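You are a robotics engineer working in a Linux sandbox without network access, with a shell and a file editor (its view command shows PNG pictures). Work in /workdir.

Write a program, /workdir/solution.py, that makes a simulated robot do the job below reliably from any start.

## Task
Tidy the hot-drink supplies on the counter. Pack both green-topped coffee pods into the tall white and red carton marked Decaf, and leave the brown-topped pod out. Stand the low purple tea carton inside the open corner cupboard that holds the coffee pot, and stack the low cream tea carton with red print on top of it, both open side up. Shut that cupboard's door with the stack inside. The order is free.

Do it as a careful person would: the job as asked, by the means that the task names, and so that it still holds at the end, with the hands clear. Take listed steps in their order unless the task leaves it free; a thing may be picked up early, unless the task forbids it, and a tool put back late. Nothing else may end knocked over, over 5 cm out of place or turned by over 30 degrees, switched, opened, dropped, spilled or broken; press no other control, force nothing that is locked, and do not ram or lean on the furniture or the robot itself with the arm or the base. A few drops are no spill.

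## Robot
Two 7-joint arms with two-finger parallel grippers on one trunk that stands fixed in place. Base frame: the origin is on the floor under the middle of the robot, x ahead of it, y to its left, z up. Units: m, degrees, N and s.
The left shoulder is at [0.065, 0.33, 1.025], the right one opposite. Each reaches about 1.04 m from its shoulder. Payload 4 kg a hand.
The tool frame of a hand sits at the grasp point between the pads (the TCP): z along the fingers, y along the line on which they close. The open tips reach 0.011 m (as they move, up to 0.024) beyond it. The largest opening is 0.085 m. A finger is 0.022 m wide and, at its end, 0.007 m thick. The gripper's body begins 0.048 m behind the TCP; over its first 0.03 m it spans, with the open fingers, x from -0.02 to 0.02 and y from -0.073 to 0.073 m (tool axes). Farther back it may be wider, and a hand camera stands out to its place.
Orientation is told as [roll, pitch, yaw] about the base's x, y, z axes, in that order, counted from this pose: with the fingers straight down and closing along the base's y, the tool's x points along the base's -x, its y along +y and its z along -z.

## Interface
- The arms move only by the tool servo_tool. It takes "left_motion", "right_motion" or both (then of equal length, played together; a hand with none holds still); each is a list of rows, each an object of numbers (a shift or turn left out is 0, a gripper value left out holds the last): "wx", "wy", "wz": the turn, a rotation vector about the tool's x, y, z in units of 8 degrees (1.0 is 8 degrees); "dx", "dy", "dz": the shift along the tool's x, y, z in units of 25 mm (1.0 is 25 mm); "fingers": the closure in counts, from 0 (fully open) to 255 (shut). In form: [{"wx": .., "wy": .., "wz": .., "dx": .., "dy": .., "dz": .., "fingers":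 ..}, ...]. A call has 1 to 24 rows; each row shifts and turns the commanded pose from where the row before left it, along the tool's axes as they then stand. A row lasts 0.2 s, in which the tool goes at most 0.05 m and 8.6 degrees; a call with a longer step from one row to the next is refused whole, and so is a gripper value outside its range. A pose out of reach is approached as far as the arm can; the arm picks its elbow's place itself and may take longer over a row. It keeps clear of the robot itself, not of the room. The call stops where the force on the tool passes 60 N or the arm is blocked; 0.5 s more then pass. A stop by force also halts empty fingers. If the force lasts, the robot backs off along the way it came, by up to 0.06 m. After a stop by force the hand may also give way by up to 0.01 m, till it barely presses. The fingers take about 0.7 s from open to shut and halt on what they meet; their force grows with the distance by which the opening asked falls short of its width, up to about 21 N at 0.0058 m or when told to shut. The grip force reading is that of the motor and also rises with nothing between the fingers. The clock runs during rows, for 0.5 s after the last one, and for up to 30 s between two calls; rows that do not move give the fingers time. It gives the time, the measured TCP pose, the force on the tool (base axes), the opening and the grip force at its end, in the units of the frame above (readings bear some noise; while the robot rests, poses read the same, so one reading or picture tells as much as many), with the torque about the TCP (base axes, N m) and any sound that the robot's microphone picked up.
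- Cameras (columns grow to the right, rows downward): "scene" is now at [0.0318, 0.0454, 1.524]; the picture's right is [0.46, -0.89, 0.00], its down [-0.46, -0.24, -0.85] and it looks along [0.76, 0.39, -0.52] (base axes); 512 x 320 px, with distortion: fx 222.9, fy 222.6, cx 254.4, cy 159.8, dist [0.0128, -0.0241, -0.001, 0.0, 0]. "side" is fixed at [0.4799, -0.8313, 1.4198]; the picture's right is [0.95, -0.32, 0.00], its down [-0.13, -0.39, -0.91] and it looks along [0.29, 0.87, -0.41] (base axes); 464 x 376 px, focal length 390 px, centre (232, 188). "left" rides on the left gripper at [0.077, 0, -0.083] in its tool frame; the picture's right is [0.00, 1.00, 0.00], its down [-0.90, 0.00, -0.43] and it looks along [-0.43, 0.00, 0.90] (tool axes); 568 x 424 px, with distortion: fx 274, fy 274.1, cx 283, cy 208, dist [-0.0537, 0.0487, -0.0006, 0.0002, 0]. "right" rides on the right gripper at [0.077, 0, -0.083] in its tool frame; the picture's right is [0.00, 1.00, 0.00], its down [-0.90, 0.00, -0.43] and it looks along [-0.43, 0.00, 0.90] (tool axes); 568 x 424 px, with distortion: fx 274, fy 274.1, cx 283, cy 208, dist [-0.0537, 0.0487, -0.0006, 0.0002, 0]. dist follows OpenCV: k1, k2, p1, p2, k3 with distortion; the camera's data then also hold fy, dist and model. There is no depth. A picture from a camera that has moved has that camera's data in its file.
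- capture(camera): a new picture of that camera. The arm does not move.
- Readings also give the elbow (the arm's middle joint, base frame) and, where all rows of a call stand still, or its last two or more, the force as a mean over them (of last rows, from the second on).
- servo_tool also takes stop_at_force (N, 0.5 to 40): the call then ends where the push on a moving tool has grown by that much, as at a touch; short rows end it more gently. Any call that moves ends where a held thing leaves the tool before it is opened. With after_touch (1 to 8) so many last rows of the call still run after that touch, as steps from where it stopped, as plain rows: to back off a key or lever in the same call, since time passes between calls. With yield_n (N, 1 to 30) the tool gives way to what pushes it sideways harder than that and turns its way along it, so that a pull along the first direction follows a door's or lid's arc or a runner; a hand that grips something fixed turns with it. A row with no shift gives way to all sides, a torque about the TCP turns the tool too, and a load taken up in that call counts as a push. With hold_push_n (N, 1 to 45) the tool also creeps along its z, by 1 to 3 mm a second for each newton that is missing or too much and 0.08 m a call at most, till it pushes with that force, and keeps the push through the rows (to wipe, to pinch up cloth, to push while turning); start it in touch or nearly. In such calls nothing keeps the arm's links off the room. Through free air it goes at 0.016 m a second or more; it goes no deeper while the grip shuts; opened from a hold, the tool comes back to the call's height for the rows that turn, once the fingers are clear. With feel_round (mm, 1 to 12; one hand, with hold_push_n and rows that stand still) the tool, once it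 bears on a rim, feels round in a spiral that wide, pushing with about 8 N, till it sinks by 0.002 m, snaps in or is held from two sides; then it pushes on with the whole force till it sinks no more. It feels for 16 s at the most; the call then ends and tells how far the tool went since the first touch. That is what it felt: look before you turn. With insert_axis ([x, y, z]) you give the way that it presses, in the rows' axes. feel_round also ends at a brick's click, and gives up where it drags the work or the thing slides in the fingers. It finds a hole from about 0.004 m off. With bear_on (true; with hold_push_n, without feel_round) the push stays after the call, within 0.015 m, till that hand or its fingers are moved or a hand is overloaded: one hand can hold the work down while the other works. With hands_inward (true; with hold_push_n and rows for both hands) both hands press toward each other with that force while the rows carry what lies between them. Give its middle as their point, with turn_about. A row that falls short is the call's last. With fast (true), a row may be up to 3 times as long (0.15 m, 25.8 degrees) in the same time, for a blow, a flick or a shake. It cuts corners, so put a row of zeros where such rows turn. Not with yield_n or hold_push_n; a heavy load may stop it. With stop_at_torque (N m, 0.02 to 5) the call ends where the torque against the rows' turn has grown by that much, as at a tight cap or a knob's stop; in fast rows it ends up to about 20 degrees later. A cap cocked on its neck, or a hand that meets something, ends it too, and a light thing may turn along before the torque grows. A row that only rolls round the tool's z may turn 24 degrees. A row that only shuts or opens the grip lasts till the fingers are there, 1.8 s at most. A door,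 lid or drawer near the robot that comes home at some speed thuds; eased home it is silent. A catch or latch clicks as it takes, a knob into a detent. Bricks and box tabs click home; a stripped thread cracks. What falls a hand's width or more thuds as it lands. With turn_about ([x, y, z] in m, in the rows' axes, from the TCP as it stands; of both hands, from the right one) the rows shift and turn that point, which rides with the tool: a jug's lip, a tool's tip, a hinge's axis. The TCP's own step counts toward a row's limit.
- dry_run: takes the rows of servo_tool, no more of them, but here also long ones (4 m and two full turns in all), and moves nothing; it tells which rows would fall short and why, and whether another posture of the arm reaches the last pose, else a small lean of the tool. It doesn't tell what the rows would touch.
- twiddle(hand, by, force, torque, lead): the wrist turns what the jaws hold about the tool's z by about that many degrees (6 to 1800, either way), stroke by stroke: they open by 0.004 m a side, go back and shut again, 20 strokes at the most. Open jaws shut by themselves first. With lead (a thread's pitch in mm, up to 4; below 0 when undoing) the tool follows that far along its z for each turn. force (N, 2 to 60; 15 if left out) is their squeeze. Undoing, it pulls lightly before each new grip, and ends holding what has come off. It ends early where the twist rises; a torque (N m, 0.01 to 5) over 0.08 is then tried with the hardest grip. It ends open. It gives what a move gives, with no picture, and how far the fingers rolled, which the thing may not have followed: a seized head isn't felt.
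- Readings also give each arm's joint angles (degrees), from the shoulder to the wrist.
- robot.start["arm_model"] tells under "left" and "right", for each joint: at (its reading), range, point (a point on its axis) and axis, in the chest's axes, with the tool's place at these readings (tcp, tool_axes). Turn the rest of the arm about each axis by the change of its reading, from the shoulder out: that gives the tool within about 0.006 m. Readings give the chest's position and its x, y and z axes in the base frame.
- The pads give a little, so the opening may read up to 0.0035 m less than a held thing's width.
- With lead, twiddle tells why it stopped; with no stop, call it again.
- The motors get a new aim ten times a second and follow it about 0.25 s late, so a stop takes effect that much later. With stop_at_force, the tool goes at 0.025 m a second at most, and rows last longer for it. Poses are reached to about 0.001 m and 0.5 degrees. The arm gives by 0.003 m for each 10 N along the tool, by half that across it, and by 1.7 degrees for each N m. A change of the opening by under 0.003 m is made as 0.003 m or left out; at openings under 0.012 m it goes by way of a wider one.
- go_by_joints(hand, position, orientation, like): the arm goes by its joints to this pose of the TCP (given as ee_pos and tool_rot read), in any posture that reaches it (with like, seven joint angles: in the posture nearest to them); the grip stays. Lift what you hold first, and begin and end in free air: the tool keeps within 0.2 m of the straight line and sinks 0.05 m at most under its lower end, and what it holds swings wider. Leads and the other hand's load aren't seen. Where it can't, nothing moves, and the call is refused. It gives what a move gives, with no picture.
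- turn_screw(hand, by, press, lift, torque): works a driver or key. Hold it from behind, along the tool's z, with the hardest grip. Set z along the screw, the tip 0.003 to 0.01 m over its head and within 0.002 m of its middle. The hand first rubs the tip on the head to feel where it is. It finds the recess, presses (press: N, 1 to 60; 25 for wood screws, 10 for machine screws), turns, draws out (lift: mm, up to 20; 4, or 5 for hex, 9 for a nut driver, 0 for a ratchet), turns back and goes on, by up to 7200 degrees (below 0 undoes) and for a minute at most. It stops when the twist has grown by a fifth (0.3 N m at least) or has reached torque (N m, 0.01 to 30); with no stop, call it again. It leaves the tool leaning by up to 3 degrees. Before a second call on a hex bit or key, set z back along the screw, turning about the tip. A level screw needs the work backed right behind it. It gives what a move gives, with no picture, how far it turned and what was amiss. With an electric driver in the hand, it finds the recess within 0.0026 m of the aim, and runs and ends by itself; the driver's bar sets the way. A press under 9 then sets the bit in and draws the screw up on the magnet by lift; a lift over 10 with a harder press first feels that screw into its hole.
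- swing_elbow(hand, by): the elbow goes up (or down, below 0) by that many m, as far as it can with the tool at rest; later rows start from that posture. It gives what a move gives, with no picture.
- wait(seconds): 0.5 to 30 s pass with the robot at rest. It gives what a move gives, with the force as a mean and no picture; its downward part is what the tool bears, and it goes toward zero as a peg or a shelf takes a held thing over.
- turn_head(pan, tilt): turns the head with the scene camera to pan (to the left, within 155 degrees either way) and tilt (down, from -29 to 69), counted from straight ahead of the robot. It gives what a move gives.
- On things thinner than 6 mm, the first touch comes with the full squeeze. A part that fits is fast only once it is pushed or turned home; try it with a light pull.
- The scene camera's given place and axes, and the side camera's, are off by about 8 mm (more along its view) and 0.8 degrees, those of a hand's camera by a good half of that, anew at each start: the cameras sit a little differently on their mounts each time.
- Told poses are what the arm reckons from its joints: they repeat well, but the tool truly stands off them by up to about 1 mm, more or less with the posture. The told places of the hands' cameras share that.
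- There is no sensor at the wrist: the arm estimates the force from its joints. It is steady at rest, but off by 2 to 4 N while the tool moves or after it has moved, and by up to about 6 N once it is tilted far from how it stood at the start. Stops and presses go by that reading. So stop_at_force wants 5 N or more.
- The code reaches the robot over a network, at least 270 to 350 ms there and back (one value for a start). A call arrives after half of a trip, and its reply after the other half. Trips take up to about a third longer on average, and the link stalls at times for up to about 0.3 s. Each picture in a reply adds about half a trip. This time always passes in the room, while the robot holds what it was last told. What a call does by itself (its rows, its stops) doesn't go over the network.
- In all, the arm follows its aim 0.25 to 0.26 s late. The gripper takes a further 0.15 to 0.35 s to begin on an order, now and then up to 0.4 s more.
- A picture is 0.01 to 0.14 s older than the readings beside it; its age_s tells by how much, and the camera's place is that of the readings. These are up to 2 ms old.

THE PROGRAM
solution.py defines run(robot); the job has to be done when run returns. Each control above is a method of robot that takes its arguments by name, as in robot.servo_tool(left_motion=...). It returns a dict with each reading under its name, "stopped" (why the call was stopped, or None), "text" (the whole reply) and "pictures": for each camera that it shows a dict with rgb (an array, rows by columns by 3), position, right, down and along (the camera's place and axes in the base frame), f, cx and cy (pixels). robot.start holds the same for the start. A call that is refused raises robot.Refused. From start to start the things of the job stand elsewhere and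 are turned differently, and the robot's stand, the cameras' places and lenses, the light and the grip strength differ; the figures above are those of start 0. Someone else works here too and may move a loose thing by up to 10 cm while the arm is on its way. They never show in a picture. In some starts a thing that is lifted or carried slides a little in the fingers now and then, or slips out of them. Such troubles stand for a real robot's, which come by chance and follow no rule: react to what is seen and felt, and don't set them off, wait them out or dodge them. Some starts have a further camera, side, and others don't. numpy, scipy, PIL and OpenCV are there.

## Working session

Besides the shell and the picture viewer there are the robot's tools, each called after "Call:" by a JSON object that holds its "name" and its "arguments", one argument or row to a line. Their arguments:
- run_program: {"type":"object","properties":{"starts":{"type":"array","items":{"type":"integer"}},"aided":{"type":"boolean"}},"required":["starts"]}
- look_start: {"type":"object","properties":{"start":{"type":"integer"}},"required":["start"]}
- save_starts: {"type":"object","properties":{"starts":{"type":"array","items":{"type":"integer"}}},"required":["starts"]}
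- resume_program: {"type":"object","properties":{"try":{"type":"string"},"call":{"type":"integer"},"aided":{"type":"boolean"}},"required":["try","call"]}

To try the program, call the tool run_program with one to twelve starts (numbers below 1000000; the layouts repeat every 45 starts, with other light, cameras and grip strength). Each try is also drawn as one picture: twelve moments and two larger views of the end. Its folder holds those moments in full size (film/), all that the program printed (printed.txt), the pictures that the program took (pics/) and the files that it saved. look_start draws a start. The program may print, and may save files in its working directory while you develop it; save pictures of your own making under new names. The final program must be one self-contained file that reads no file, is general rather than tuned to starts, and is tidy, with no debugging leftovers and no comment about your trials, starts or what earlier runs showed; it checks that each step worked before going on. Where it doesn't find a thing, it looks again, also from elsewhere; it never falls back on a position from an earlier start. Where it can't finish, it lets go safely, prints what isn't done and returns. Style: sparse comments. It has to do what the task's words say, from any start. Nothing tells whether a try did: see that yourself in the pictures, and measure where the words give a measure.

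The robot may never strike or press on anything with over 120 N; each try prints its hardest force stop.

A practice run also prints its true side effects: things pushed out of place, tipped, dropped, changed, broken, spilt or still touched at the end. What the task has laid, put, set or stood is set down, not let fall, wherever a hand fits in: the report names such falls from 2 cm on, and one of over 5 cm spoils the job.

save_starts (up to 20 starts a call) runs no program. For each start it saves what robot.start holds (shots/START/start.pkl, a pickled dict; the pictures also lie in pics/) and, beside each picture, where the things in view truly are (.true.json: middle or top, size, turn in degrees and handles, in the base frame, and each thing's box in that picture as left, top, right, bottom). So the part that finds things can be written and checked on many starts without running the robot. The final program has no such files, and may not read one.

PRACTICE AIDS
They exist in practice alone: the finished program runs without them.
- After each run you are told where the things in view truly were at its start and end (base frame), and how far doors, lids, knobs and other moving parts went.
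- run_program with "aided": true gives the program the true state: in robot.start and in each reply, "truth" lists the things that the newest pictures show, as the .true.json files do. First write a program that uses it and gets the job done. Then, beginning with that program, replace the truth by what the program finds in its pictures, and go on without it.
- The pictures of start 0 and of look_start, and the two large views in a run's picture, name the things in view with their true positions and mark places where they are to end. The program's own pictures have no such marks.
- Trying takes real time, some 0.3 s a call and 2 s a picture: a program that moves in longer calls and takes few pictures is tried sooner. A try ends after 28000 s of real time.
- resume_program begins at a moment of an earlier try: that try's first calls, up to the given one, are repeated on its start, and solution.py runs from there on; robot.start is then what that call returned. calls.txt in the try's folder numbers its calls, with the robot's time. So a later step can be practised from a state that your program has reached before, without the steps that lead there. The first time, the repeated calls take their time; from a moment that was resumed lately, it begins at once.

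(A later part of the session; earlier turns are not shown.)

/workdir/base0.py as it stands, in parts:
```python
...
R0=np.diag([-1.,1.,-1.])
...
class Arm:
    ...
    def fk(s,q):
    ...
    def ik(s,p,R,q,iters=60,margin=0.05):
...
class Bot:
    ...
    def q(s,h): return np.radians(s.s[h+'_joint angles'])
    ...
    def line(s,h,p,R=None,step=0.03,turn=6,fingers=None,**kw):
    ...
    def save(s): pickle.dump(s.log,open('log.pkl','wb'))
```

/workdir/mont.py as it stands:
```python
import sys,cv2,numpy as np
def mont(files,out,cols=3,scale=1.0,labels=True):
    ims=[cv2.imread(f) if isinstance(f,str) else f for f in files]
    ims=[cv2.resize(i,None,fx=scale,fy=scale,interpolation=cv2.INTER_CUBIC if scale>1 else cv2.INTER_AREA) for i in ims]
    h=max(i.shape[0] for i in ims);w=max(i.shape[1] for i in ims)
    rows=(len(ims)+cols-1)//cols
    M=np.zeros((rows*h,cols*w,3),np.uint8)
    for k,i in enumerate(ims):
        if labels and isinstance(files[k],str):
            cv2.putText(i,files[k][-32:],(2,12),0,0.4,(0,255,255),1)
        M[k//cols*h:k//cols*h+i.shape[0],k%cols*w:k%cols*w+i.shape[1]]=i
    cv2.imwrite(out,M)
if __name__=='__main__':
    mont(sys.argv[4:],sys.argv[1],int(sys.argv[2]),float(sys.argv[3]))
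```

View /workdir/v/a.png

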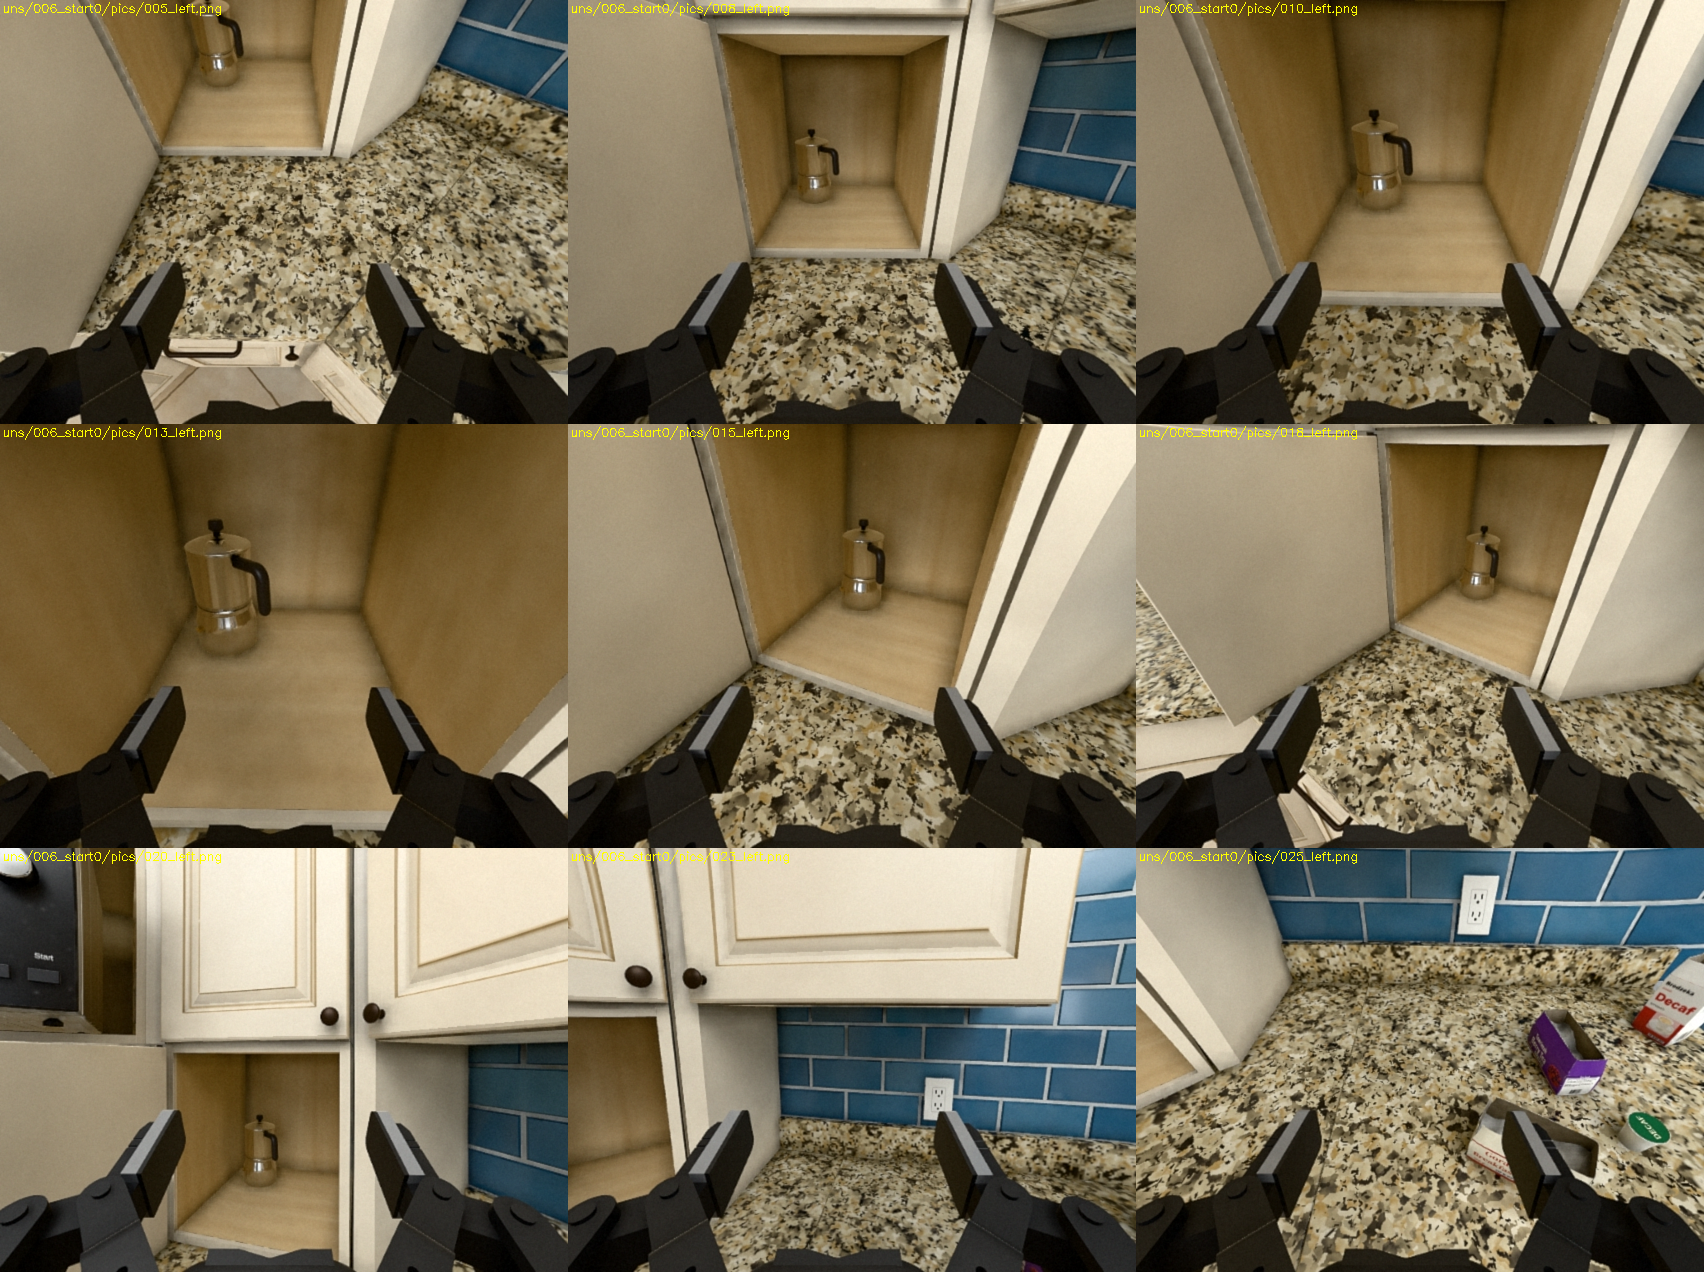

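View /workdir/v/b.png

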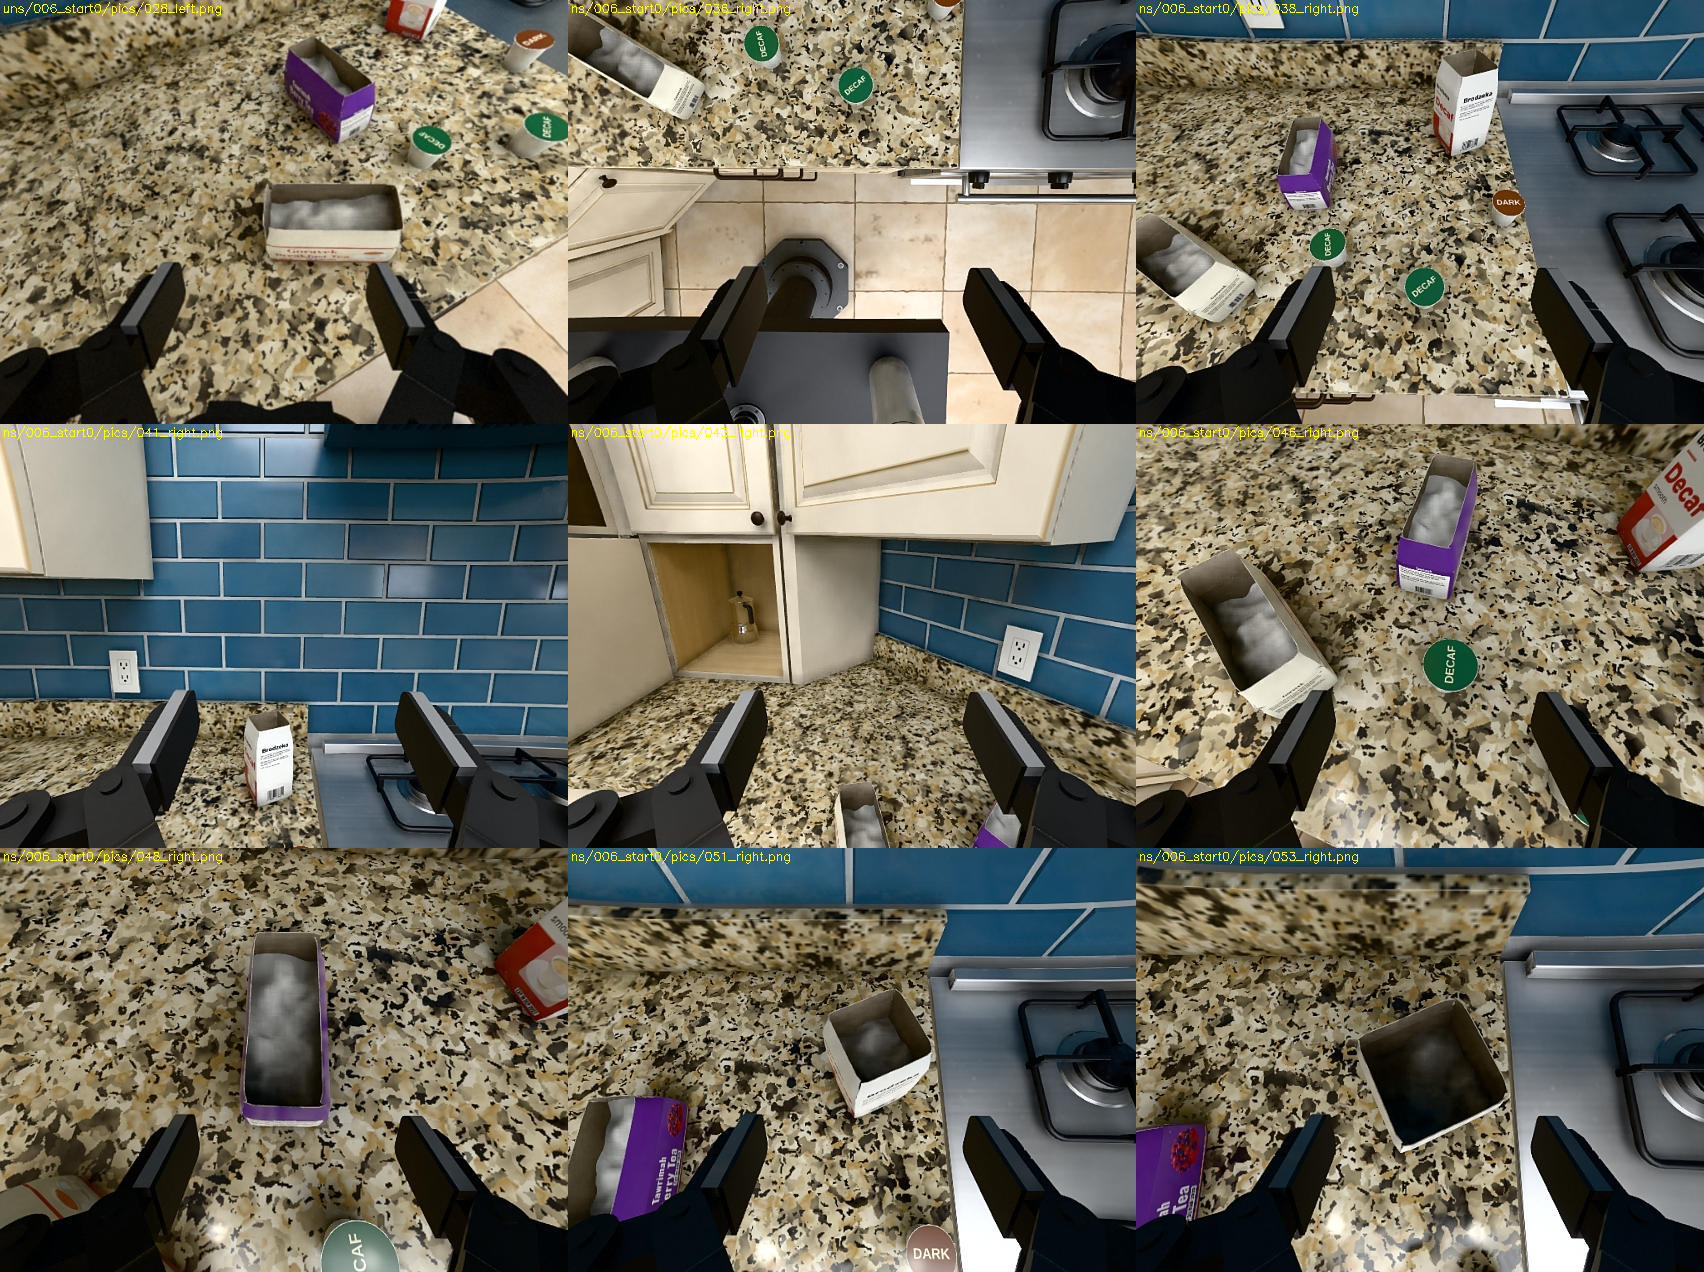

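```bash
cd /workdir; cat > cam0.py <<'E'
import numpy as np,cv2,pickle
from scipy.spatial.transform import Rotation as Rot
from scipy.optimize import least_squares
np.set_printoptions(precision=4,suppress=True,linewidth=200)
class View:
    def __init__(s,pic,name,off=None):
        s.name=name;s.rgb=pic['rgb'];s.p0=np.array(pic['position'],float)
        s.R0=Rot.from_matrix(np.c_[pic['right'],pic['down'],pic['along']]).as_matrix()
        s.K=np.array([[pic['f'],0,pic['cx']],[0,pic.get('fy',pic['f']),pic['cy']],[0,0,1.]])
        s.D=np.array(pic.get('dist',np.zeros(5)),float);s.set(np.zeros(6) if off is None else off)
    def set(s,off):
        s.p=s.p0+s.R0@off[:3];s.R=s.R0@Rot.from_rotvec(off[3:6]).as_matrix()
    def proj(s,P):
        c=(np.asarray(P)-s.p)@s.R;z=np.maximum(c[...,2],1e-4)
        x=c[...,0]/z;y=c[...,1]/z;r=np.minimum(x*x+y*y,2.2);k1,k2,p1,p2,k3=s.D
        g=1+r*(k1+r*(k2+r*k3))
        return np.stack([s.K[0,0]*(x*g+2*p1*x*y+p2*(r+2*x*x))+s.K[0,2],s.K[1,1]*(y*g+p1*(r+2*y*y)+2*p2*x*y)+s.K[1,2]],-1)
    def norm(s,uv):
        n=cv2.undistortPointsIter(np.asarray(uv,float).reshape(-1,1,2),s.K,s.D,None,None,(3,20,1e-8)).reshape(-1,2)
        return np.c_[n,np.ones(len(n))]
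    def ray(s,uv): return s.norm(uv)@s.R.T
    def plane(s,uv,z):
        d=s.ray(uv);return s.p+d*((z-s.p[2])/d[:,2:])
    def ortho(s,z,x0,x1,y0,y1,res):
        X,Y=np.meshgrid(np.arange(x0,x1,res),np.arange(y0,y1,res),indexing='ij')
        uv=s.proj(np.stack([X,Y,np.full_like(X,z)],-1)).astype(np.float32)
        return cv2.remap(s.rgb,uv[...,0],uv[...,1],cv2.INTER_LINEAR),uv
def load(run):
    L=pickle.load(open(run+'/log.pkl','rb'));V=[]
    for tag,r in L:
        for c,p in r.get('pictures',{}).items():
            v=View(p,c);v.r=r;V.append(v)
    return V
def tri(obs):
    A=np.zeros((3,3));b=np.zeros(3)
    for v,uv in obs:
        d=v.ray([uv])[0];d/=np.linalg.norm(d);M=np.eye(3)-np.outer(d,d);A+=M;b+=M@v.p
    P=np.linalg.solve(A,b);return P,np.array([np.linalg.norm(v.proj(P)-uv) for v,uv in obs])
def calib(V,extra=False,verbose=True):
    res=0.0015;F=[]
    sift=cv2.SIFT_create(3000)
    for v in V:
        o,uv=v.ortho(0.89,0.2,1.15,-0.45,0.8,res)
        h,w=v.rgb.shape[:2]
        m=(uv[...,0]>5)&(uv[...,0]<w-5)&(uv[...,1]>5)&(uv[...,1]<h-5)&((uv[...,1]<255)|(abs(uv[...,0]-283)<70)&(uv[...,1]<390))
        k,d=sift.detectAndCompute(cv2.cvtColor(o,cv2.COLOR_RGB2GRAY),m.astype(np.uint8))
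        g=np.array([p.pt[::-1] for p in k]).reshape(-1,2)*res+[0.2,-0.45]
        F.append((g,d,v.norm(v.proj(np.c_[g,np.full(len(g),0.89)])) if len(g) else None))
    M=[]
    for i in range(len(V)):
        for j in range(i):
            if len(F[i][0])<10 or len(F[j][0])<10: continue
            m=cv2.BFMatcher().knnMatch(F[i][1],F[j][1],k=2)
            m=np.array([(a.queryIdx,a.trainIdx) for a,b in m if a.distance<0.75*b.distance]).reshape(-1,2)
            m=m[np.linalg.norm(F[i][0][m[:,0]]-F[j][0][m[:,1]],axis=1)<0.03]
            if len(m)>15: M.append((i,j,F[i][2][m[:150,0]],F[j][2][m[:150,1]]))
    def f(x):
        for v in V: v.set(x[:6] if v.name=='left' else x[6:12])
        out=[]
        for i,j,a,b in M:
            if extra: a=a*[1+x[13+(V[i].name=='left')]]*[1,1,0]+[0,0,1];b=b*[1+x[13+(V[j].name=='left')]]*[1,1,0]+[0,0,1]
            da=a@V[i].R.T;db=b@V[j].R.T
            out.append(((V[i].p+da*((x[12]-V[i].p[2])/da[:,2:]))-(V[j].p+db*((x[12]-V[j].p[2])/db[:,2:])))[:,:2].ravel())
        return np.concatenate(out)*1000
    x=np.zeros(15);x[12]=0.89
    s=least_squares(f,x,loss='cauchy',f_scale=1.0,x_scale=0.01)
    if verbose: print(len(M),np.median(abs(f(x))),np.median(abs(f(s.x))),s.x[:3]*1e3,np.degrees(s.x[3:6]),s.x[6:9]*1e3,np.degrees(s.x[9:12]),s.x[12:])
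    f(s.x);return s.x
E
python3 -c "
from cam0 import *
V=load('runs/006_start0')
calib(V,True);x=calib(V);np.save('off6.npy',x)
calib(V[:7]+V[13:17]);calib(V[7:13]+V[17:])
for v in V: v.set(x[:6] if v.name=='left' else x[6:12])
acc=[]
for v in V:
    o,uv=v.ortho(0.89,0.0,1.2,-0.6,1.1,0.0015);o=o.astype(float);o[(uv[...,0]<0)|(uv[...,0]>567)|(uv[...,1]<0)|(uv[...,1]>423)|((uv[...,1]>258)&((abs(uv[...,0]-283)>80)|(uv[...,1]>395)))]=np.nan;acc.append(o)
m=np.nan_to_num(np.nanmedian(acc,0)).astype(np.uint8)[::-1,::-1,::-1].copy()
for x in np.arange(0,1.2,0.1): cv2.putText(m,'%.1f'%x,(0,int((1.2-x)/0.0015)),0,0.4,(0,255,255));cv2.line(m,(0,int((1.2-x)/0.0015)),(2000,int((1.2-x)/0.0015)),(255,255,0))
for y in np.arange(-0.6,1.1,0.1): cv2.putText(m,'%.1f'%y,(int((1.1-y)/0.0015),12),0,0.4,(0,255,255));cv2.line(m,(int((1.1-y)/0.0015),0),(int((1.1-y)/0.0015),2000),(255,255,0))
cv2.imwrite('v/a.png',m)
" 2>&1 | grep -v -i warn
```

```text
Traceback (most recent call last):
  File "<string>", line 4, in <module>
    calib(V,True);x=calib(V);np.save('off6.npy',x)
    ~~~~~^^^^^^^^
  File "/workdir/cam0.py", line 55, in calib
    m=m[np.linalg.norm(F[i][0][m[:,0]]-F[j][0][m[:,1]],axis=1)<0.03]
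                       ~~~~~~~^^^^^^^^
IndexError: arrays used as indices must be of integer (or boolean) type
```

View /workdir/v/a.png

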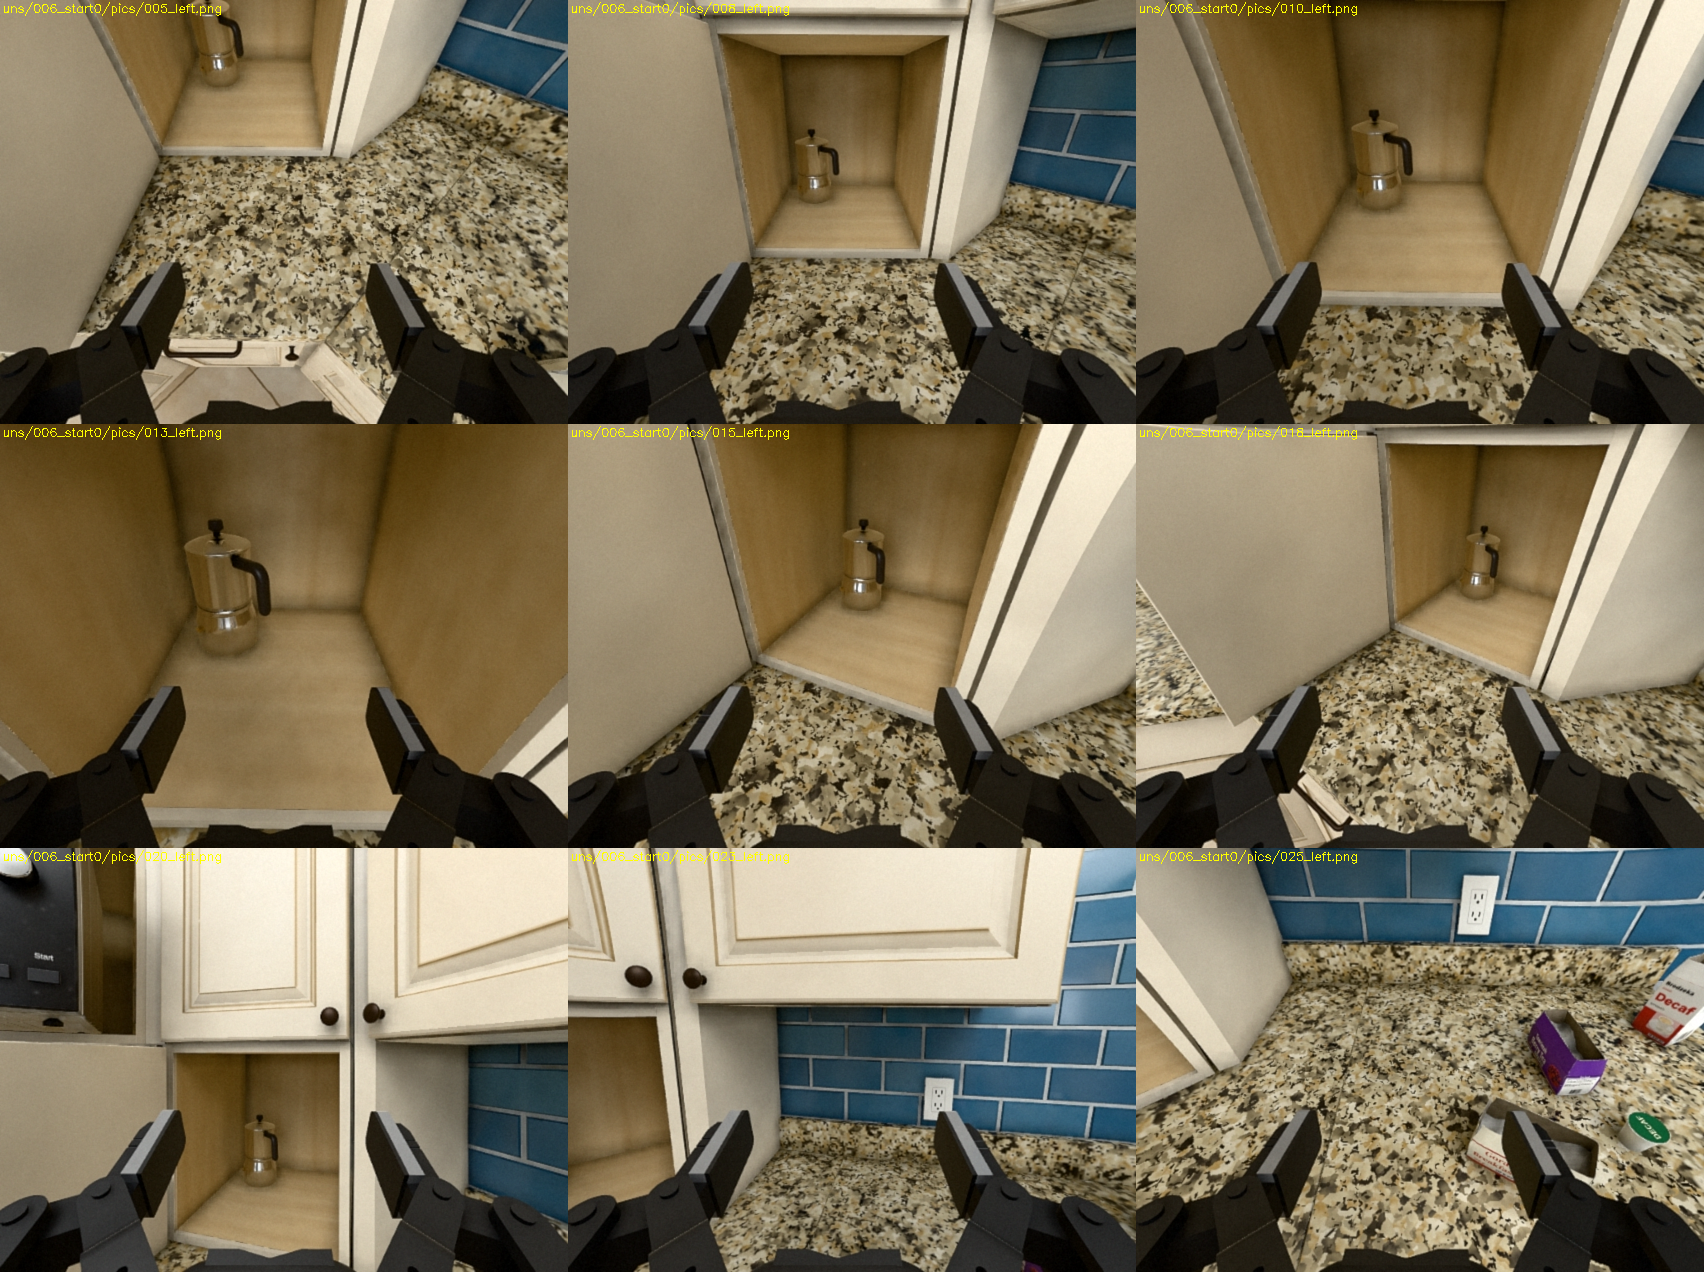

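```bash
cd /workdir; sed -i 's/if a.distance<0.75\*b.distance\]).reshape/if a.distance<0.75*b.distance],int).reshape/' cam0.py; cat > t1.py <<'E'
from cam0 import *
V=load('runs/006_start0')
calib(V,True);x=calib(V);np.save('off6.npy',x)
calib(V[:7]+V[13:17]);calib(V[7:13]+V[17:])
for v in V: v.set(x[:6] if v.name=='left' else x[6:12])
acc=[]
for v in V:
    o,uv=v.ortho(0.89,0.0,1.2,-0.6,1.1,0.0015);o=o.astype(np.float32);o[(uv[...,0]<0)|(uv[...,0]>567)|(uv[...,1]<0)|(uv[...,1]>423)|((uv[...,1]>258)&((abs(uv[...,0]-283)>80)|(uv[...,1]>395)))]=np.nan;acc.append(o)
m=np.nan_to_num(np.nanmedian(acc,0)).astype(np.uint8)[::-1,::-1,::-1].copy()
for x in np.arange(0,1.2,0.1): cv2.putText(m,'%.1f'%x,(0,int((1.2-x)/0.0015)),0,0.4,(0,255,255));cv2.line(m,(0,int((1.2-x)/0.0015)),(2000,int((1.2-x)/0.0015)),(255,255,0))
for y in np.arange(-0.6,1.1,0.1): cv2.putText(m,'%.1f'%y,(int((1.1-y)/0.0015),12),0,0.4,(0,255,255));cv2.line(m,(int((1.1-y)/0.0015),0),(int((1.1-y)/0.0015),2000),(255,255,0))
cv2.imwrite('v/c.png',m)
E
python3 t1.py 2>&1 | grep -v -i warn
```

```text
  m=np.nan_to_num(np.nanmedian(acc,0)).astype(np.uint8)[::-1,::-1,::-1].copy()
104 3.24687195095702 0.5536817284930717 [ 2.9196 -2.3975 -8.3868] [ 0.2461  0.449  -0.3301] [-3.2149 -0.3928  0.4711] [ 0.2458 -0.197  -0.2124] [ 0.8911 -0.0022  0.0001]
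104 3.2597901425932414 0.5752055608101159 [ 2.7187 -2.4627 -8.4106] [ 0.2365  0.4581 -0.341 ] [-3.4126 -0.4695  1.5227] [ 0.243  -0.1769 -0.215 ] [0.8908 0.     0.    ]
24 2.5168434121862204 0.4105550825266868 [ 3.3257 -1.4691 -6.8219] [ 0.2354  0.352  -0.1843] [-6.9087  1.0857  2.2824] [ 0.2029 -0.0772 -0.2776] [0.8907 0.     0.    ]
31 3.8954306074358014 0.49514007729058174 [ 1.709  -1.4632 -8.7571] [ 0.3649  0.4686 -0.3459] [-2.6494 -1.2943  0.9727] [ 0.2035 -0.2717 -0.2022] [0.8911 0.     0.    ]
```

View /workdir/v/c.png

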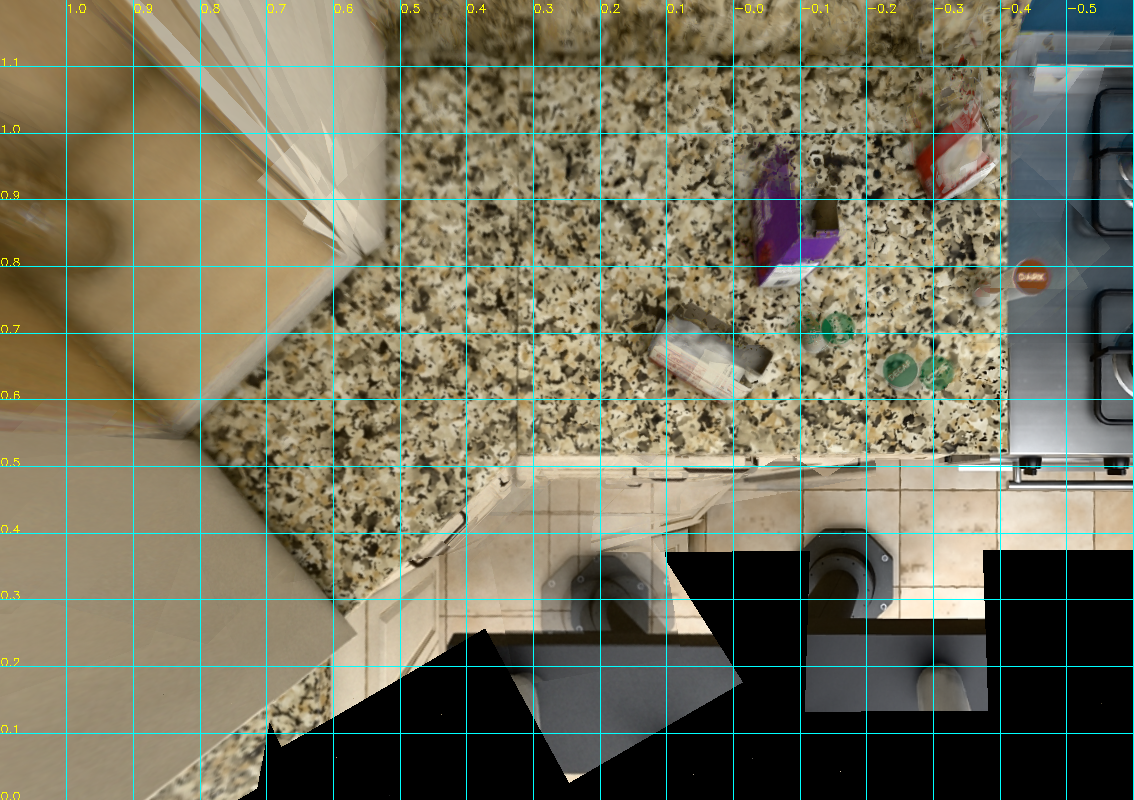

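```bash
cd /workdir; cat > t2.py <<'E'
from cam0 import *
V=load('runs/006_start0');x=np.load('off6.npy')
for v in V: v.set(x[:6] if v.name=='left' else x[6:12])
c=np.sqrt(.5);G=np.array([[c,c,0],[-c,c,0],[0,0,1]]);g0=np.array([0.807,0.8245,0])
def T(n,*o):
    P,e=tri([(V[i],np.array(uv,float)) for i,uv in o]);print(n,P,'garage frame',(P-g0)@G,e.round(1))
T('cabdoor BR',(8,(490,153)),(16,(482,119)))
T('cab wall BR',(15,(152,154)),(16,(549,116)))
T('knob1',(7,(329,168)),(8,(70,128)),(16,(189,94)))
T('knob2',(7,(373,165)),(8,(126,130)),(16,(216,94)))
T('TL',(2,(152,35)),(6,(252,21)),(7,(172,203)),(16,(82,118)))
T('TR',(2,(381,37)),(6,(472,20)),(7,(340,204)),(16,(211,119)))
T('BL',(1,(165,148)),(2,(188,248)),(5,(192,233)),(6,(259,200)))
T('BR',(1,(323,148)),(2,(351,247)),(6,(396,260)))
T('potknob',(2,(243,132)),(3,(238,114)),(4,(215,102)),(5,(295,99)),(6,(348,105)),(7,(259,269)),(16,(172,168)))
T('pothandle',(2,(268,173)),(3,(270,173)),(4,(265,188)),(5,(312,158)))
T('potfoot',(2,(246,203)),(3,(243,211)),(4,(226,233)))
T('doorB',(6,(98,301)),(1,(76,337)))
T('backR',(2,(328,187)),(3,(346,182)),(4,(362,188)))
T('outlet',(8,(370,250)),(9,(342,55)),(15,(124,247)),(16,(451,229)))
T('splash',(14,(366,42)),(15,(307,283)),(19,(377,63)),(20,(393,32)))
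T('cab wall BL',(8,(211,160)),(16,(312,117)),(7,(467,198)))
T('start',(7,(44,127)),(7,(44,127.1)))
d=V[15].ray([(324,24)])[0];print('hood',V[15].p+d*(1.135-V[15].p[0])/d[0])
print((np.array([0.528,0.812,1])-g0)@G,(np.array([0.255,0.611,1])-g0)@G,(np.array([0.388,0.685,1.098])-g0)@G)
for i,uv in ((7,(135,186)),(7,(0,178)),(7,(100,187)),(7,(0,193)),(7,(163,196))):
    for y in (0.65,0.8,0.83):
        d=V[i].ray([uv])[0];print(uv,V[i].p+d*(y-V[i].p[1])/d[1],end=' ')
    print()
E
python3 t2.py; python3 - <<'E'
import cv2,numpy as np
from mont import mont
ims=[cv2.imread('shots/19/pics/000_scene.png')[0:300,0:300],cv2.imread('shots/40/pics/000_scene.png')[0:300,0:300],cv2.imread('runs/005_start0/film/11_57s.png')[0:300,0:300],cv2.imread('shots/1/pics/000_side.png')[0:300,0:300],cv2.imread('shots/24/pics/000_side.png')[0:300,0:300],cv2.imread('shots/2/pics/000_side.png')[0:300,0:300]]
mont(ims,'v/a.png',3,1.6)
E
```

```text
cabdoor BR [ 0.8136 -0.0253  1.3143] garage frame [ 0.6056 -0.5962  1.3143] [2.5 3.6]
cab wall BR [ 1.1108 -0.0309  1.311 ] garage frame [ 0.8197 -0.3901  1.311 ] [0.7 1.3]
knob1 [0.7558 0.5465 1.3507] garage frame [ 0.1604 -0.2327  1.3507] [0.2 0.8 0.4]
knob2 [0.7948 0.4888 1.3507] garage frame [ 0.2288 -0.246   1.3507] [0.1 1.1 0.8]
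TL [0.5583 0.8134 1.2929] garage frame [-0.1681 -0.1837  1.2929] [1.2 2.  3.3 1.8]
TR [0.8137 0.5784 1.2927] garage frame [ 0.1787 -0.1693  1.2927] [3.2 6.9 2.1 2.7]
BL [0.5559 0.7991 0.9172] garage frame [-0.1595 -0.1955  0.9172] [1.5 1.3 1.1 1. ]
BR [0.8026 0.5679 0.9076] garage frame [ 0.1783 -0.1845  0.9076] [1.1 3.2 4.5]
potknob [0.8168 0.9411 1.1017] garage frame [-0.0755  0.0894  1.1017] [0.2 0.7 0.7 0.4 0.3 0.5 0.9]
pothandle [0.8174 0.846  1.0064] garage frame [-0.0079  0.0226  1.0064] [0.8 1.7 0.7 0.5]
potfoot [0.7811 0.8979 0.9161] garage frame [-0.0702  0.0336  0.9161] [0.1 0.4 0.7]
doorB [0.2789 0.5434 0.9327] garage frame [-0.1747 -0.5722  0.9327] [ 8.8 10.4]
backR [1.0816 0.8381 0.9016] garage frame [0.1846 0.2038 0.9016] [0.9 1.9 1. ]
outlet [1.1271 0.0692 1.076 ] garage frame [ 0.7604 -0.3077  1.076 ] [0.7 2.6 0.6 1.9]
splash [ 1.1345 -0.4133  0.9822] garage frame [ 1.1068 -0.6437  0.9822] [1.9 2.4 2.1 2. ]
cab wall BL [1.1138 0.5014 1.3027] garage frame [ 0.4454 -0.0115  1.3027] [2.2 2.7 3.3]
start [0.4658 0.1974 1.2855] garage frame [ 0.2021 -0.6846  1.2855] [252.4 252.3]
hood [ 1.135  -0.436   1.6077]
[-0.1884 -0.2061  1.    ] [-0.2394 -0.5413  1.    ] [-0.1976 -0.3949  1.098 ]
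(135, 186) [0.4779 0.65   1.3177] (135, 186) [0.4819 0.8    1.3283] (135, 186) [0.4827 0.83   1.3305] 
(0, 178) [0.338  0.65   1.3213] (0, 178) [0.2956 0.8    1.3332] (0, 178) [0.2872 0.83   1.3355] 
(100, 187) [0.4347 0.65   1.3146] (100, 187) [0.4244 0.8    1.3243] (100, 187) [0.4223 0.83   1.3262] 
(0, 193) [0.3379 0.65   1.3034] (0, 193) [0.2955 0.8    1.3093] (0, 193) [0.287  0.83   1.3105] 
(163, 196) [0.5162 0.65   1.3038] (163, 196) [0.5329 0.8    1.3098] (163, 196) [0.5363 0.83   1.311 ] 
```

View /workdir/v/a.png

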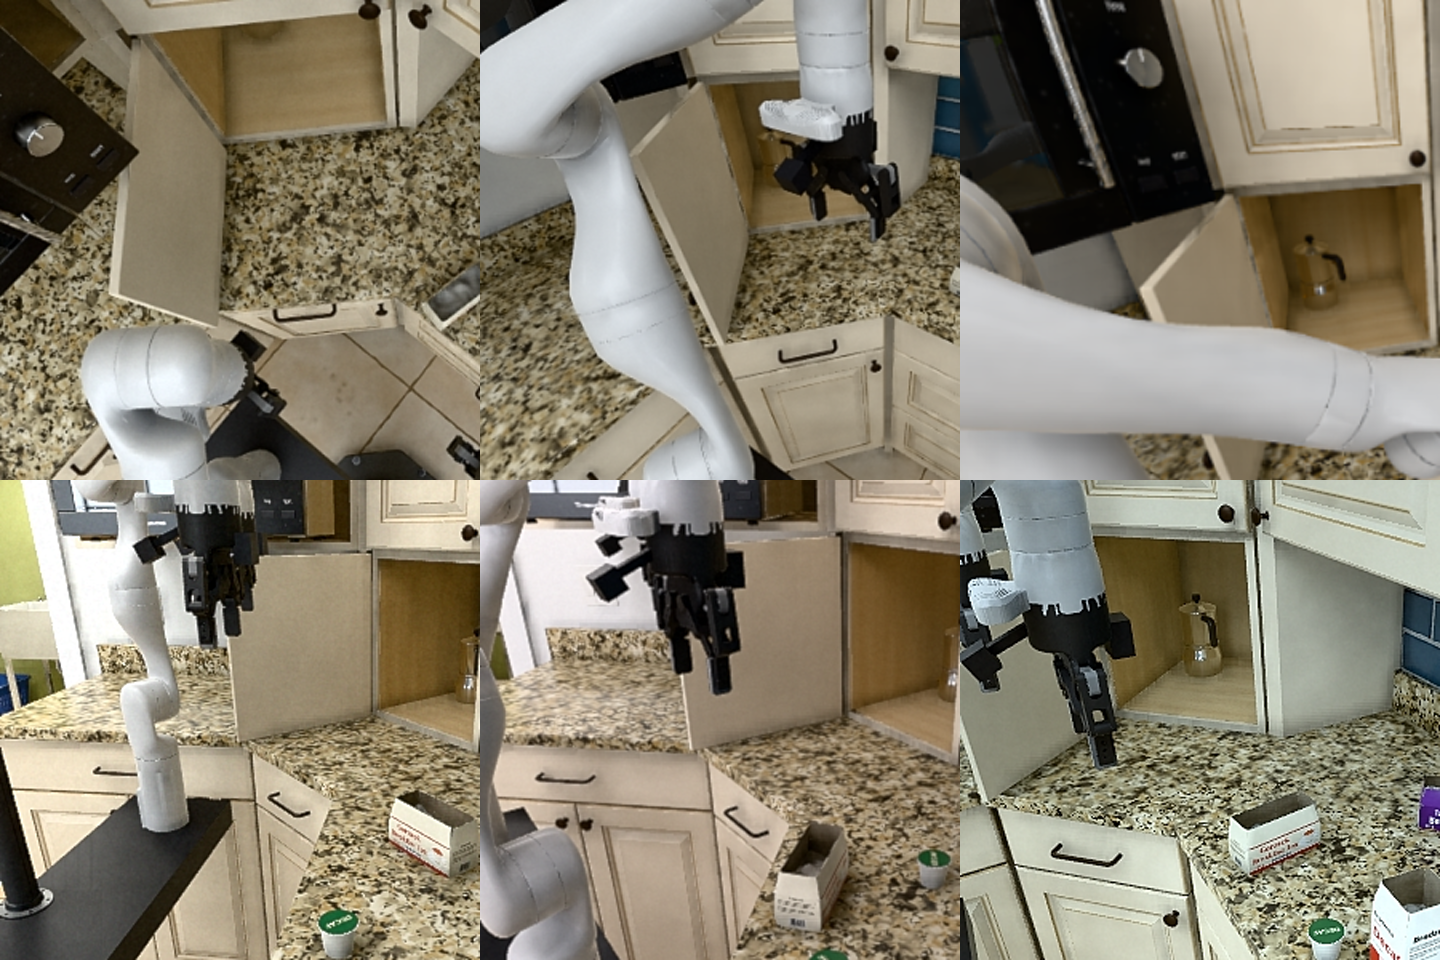

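```bash
cd /workdir; cat > t3.py <<'E'
from base0 import *
L=pickle.load(open('runs/006_start0/log.pkl','rb'));st=pickle.load(open('shots/0/start.pkl','rb'))
prev=st
for tag,r in L:
    if tag=='line':
        for h in('left','right'):
            q0=np.radians(prev[h+'_joint angles']);q1=np.radians(r[h+'_joint angles'])
            if abs(q0-q1).max()<0.02: continue
            a=Arm(st,h);p0,R0_,_,_=a.fk(q0);p1,R1,P1,_=a.fk(q1)
            w=Rot.from_matrix(R0_[0].T@R1[0]).as_rotvec();q=q0
            for s in np.linspace(0,1,30): q,e=a.ik(p0[0]+(p1[0]-p0[0])*s,R0_[0]@Rot.from_rotvec(w*s).as_matrix(),q,5)
            print(h,np.degrees(q1).round(),np.degrees(q[0]-q1).round(),(a.fk(q)[2][0,3]-P1[0,3]).round(3),np.linalg.norm(p1-r[h+'_ee_pos']).round(4))
    prev={**prev,**r}
E
python3 t3.py
```

```text
left [  17.   -5.  -20.  111.   61.   75. -100.] [ 1.  0.  1.  0.  0.  0. -0.] [0.    0.001 0.   ] 0.0004
left [  23.   12.  -27.  145.   88.   97. -156.] [-0. -0. -0. -3.  0. -0.  0.] [-0.  0.  0.] 0.0001
left [  -8.   18.   -9.  135.  129.   69. -157.] [-2.  0. -2. -0. -0.  1.  1.] [ 0.     0.004 -0.   ] 0.0002
left [ -20.   29.   -5.  112.  139.   48. -153.] [ 1. -0.  1.  0.  0. -0. -0.] [ 0.001 -0.002  0.   ] 0.0003
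left [  14.   30.  -10.   96.   85.   89. -127.] [-0.  0. -0. -0.  0.  0. -0.] [ 0.     0.001 -0.   ] 0.0005
left [  41.   34.    3.   78.   67.  111. -118.] [ -6.   0. -11.  -0.   4.   3.  -2.] [ 0.017  0.02  -0.001] 0.0002
left [  55.   35.   22.  110.   92.  104. -141.] [ -9.  -1. -13.  -0.   3.   7.   0.] [0.024 0.03  0.005] 0.0004
left [  58.   11.   13.  137.  125.   85. -155.] [ 1.  0.  1.  0.  0. -0. -0.] [-0.001 -0.001 -0.   ] 0.0004
left [  50.   -2.   17.  130.  112.   34. -128.] [ 1. -0.  1.  0. -0.  0.  0.] [ 0.  0. -0.] 0.0004
left [129. -36.  82. 118.  89.  37. -63.] [-125.   43.  -95.   -2.   44.  -46.  -58.] [-0.113 -0.181  0.075] 0.0002
left [127. -37.  81. 116.  84.  37. -53.] [ 0. -1. -1. -0.  1.  1. -0.] [ 0.005  0.004 -0.004] 0.0003
left [101. -17.  56.  78.  34. 103. -65.] [ 1. -1.  0.  0.  1.  0. -1.] [ 0.003  0.003 -0.001] 0.0002
right [-10.  -6. -26. 122.  65.  13. -75.] [13.  0. 11.  0.  4.  2. -3.] [ 0.003 -0.011  0.   ] 0.0006
right [-60.  12. -60. 144.   3. -75.  10.] [  67.   -9.   73.   -2.  169.  148. -182.] [-0.011  0.073  0.008] 0.0006
right [-46.  24. -71. 123.  41. -43.  -9.] [-0.  0. -1. -0. -0.  0.  1.] [ 0.001 -0.002 -0.001] 0.0011
right [ 22.  14.   1. 111.   1.   4.  -2.] [ 0. -0.  0.  0. -1. -0.  1.] [-0.  0.  0.] 0.0003
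right [ 41.  37.  26.  79.  -0.  24. -21.] [ 0.  0.  0.  0. -0.  0.  0.] [-0.  0. -0.] 0.0006
right [ 8. 37. 12. 55. -9. 43.  2.] [ 0.  0.  1.  0. -1.  0.  0.] [ 0.     0.001 -0.   ] 0.0011
right [  4.  51.  11.  34. -10.  56.   2.] [ 0.  0.  0.  0. -0.  0.  0.] [ 0.  0. -0.] 0.0005
```

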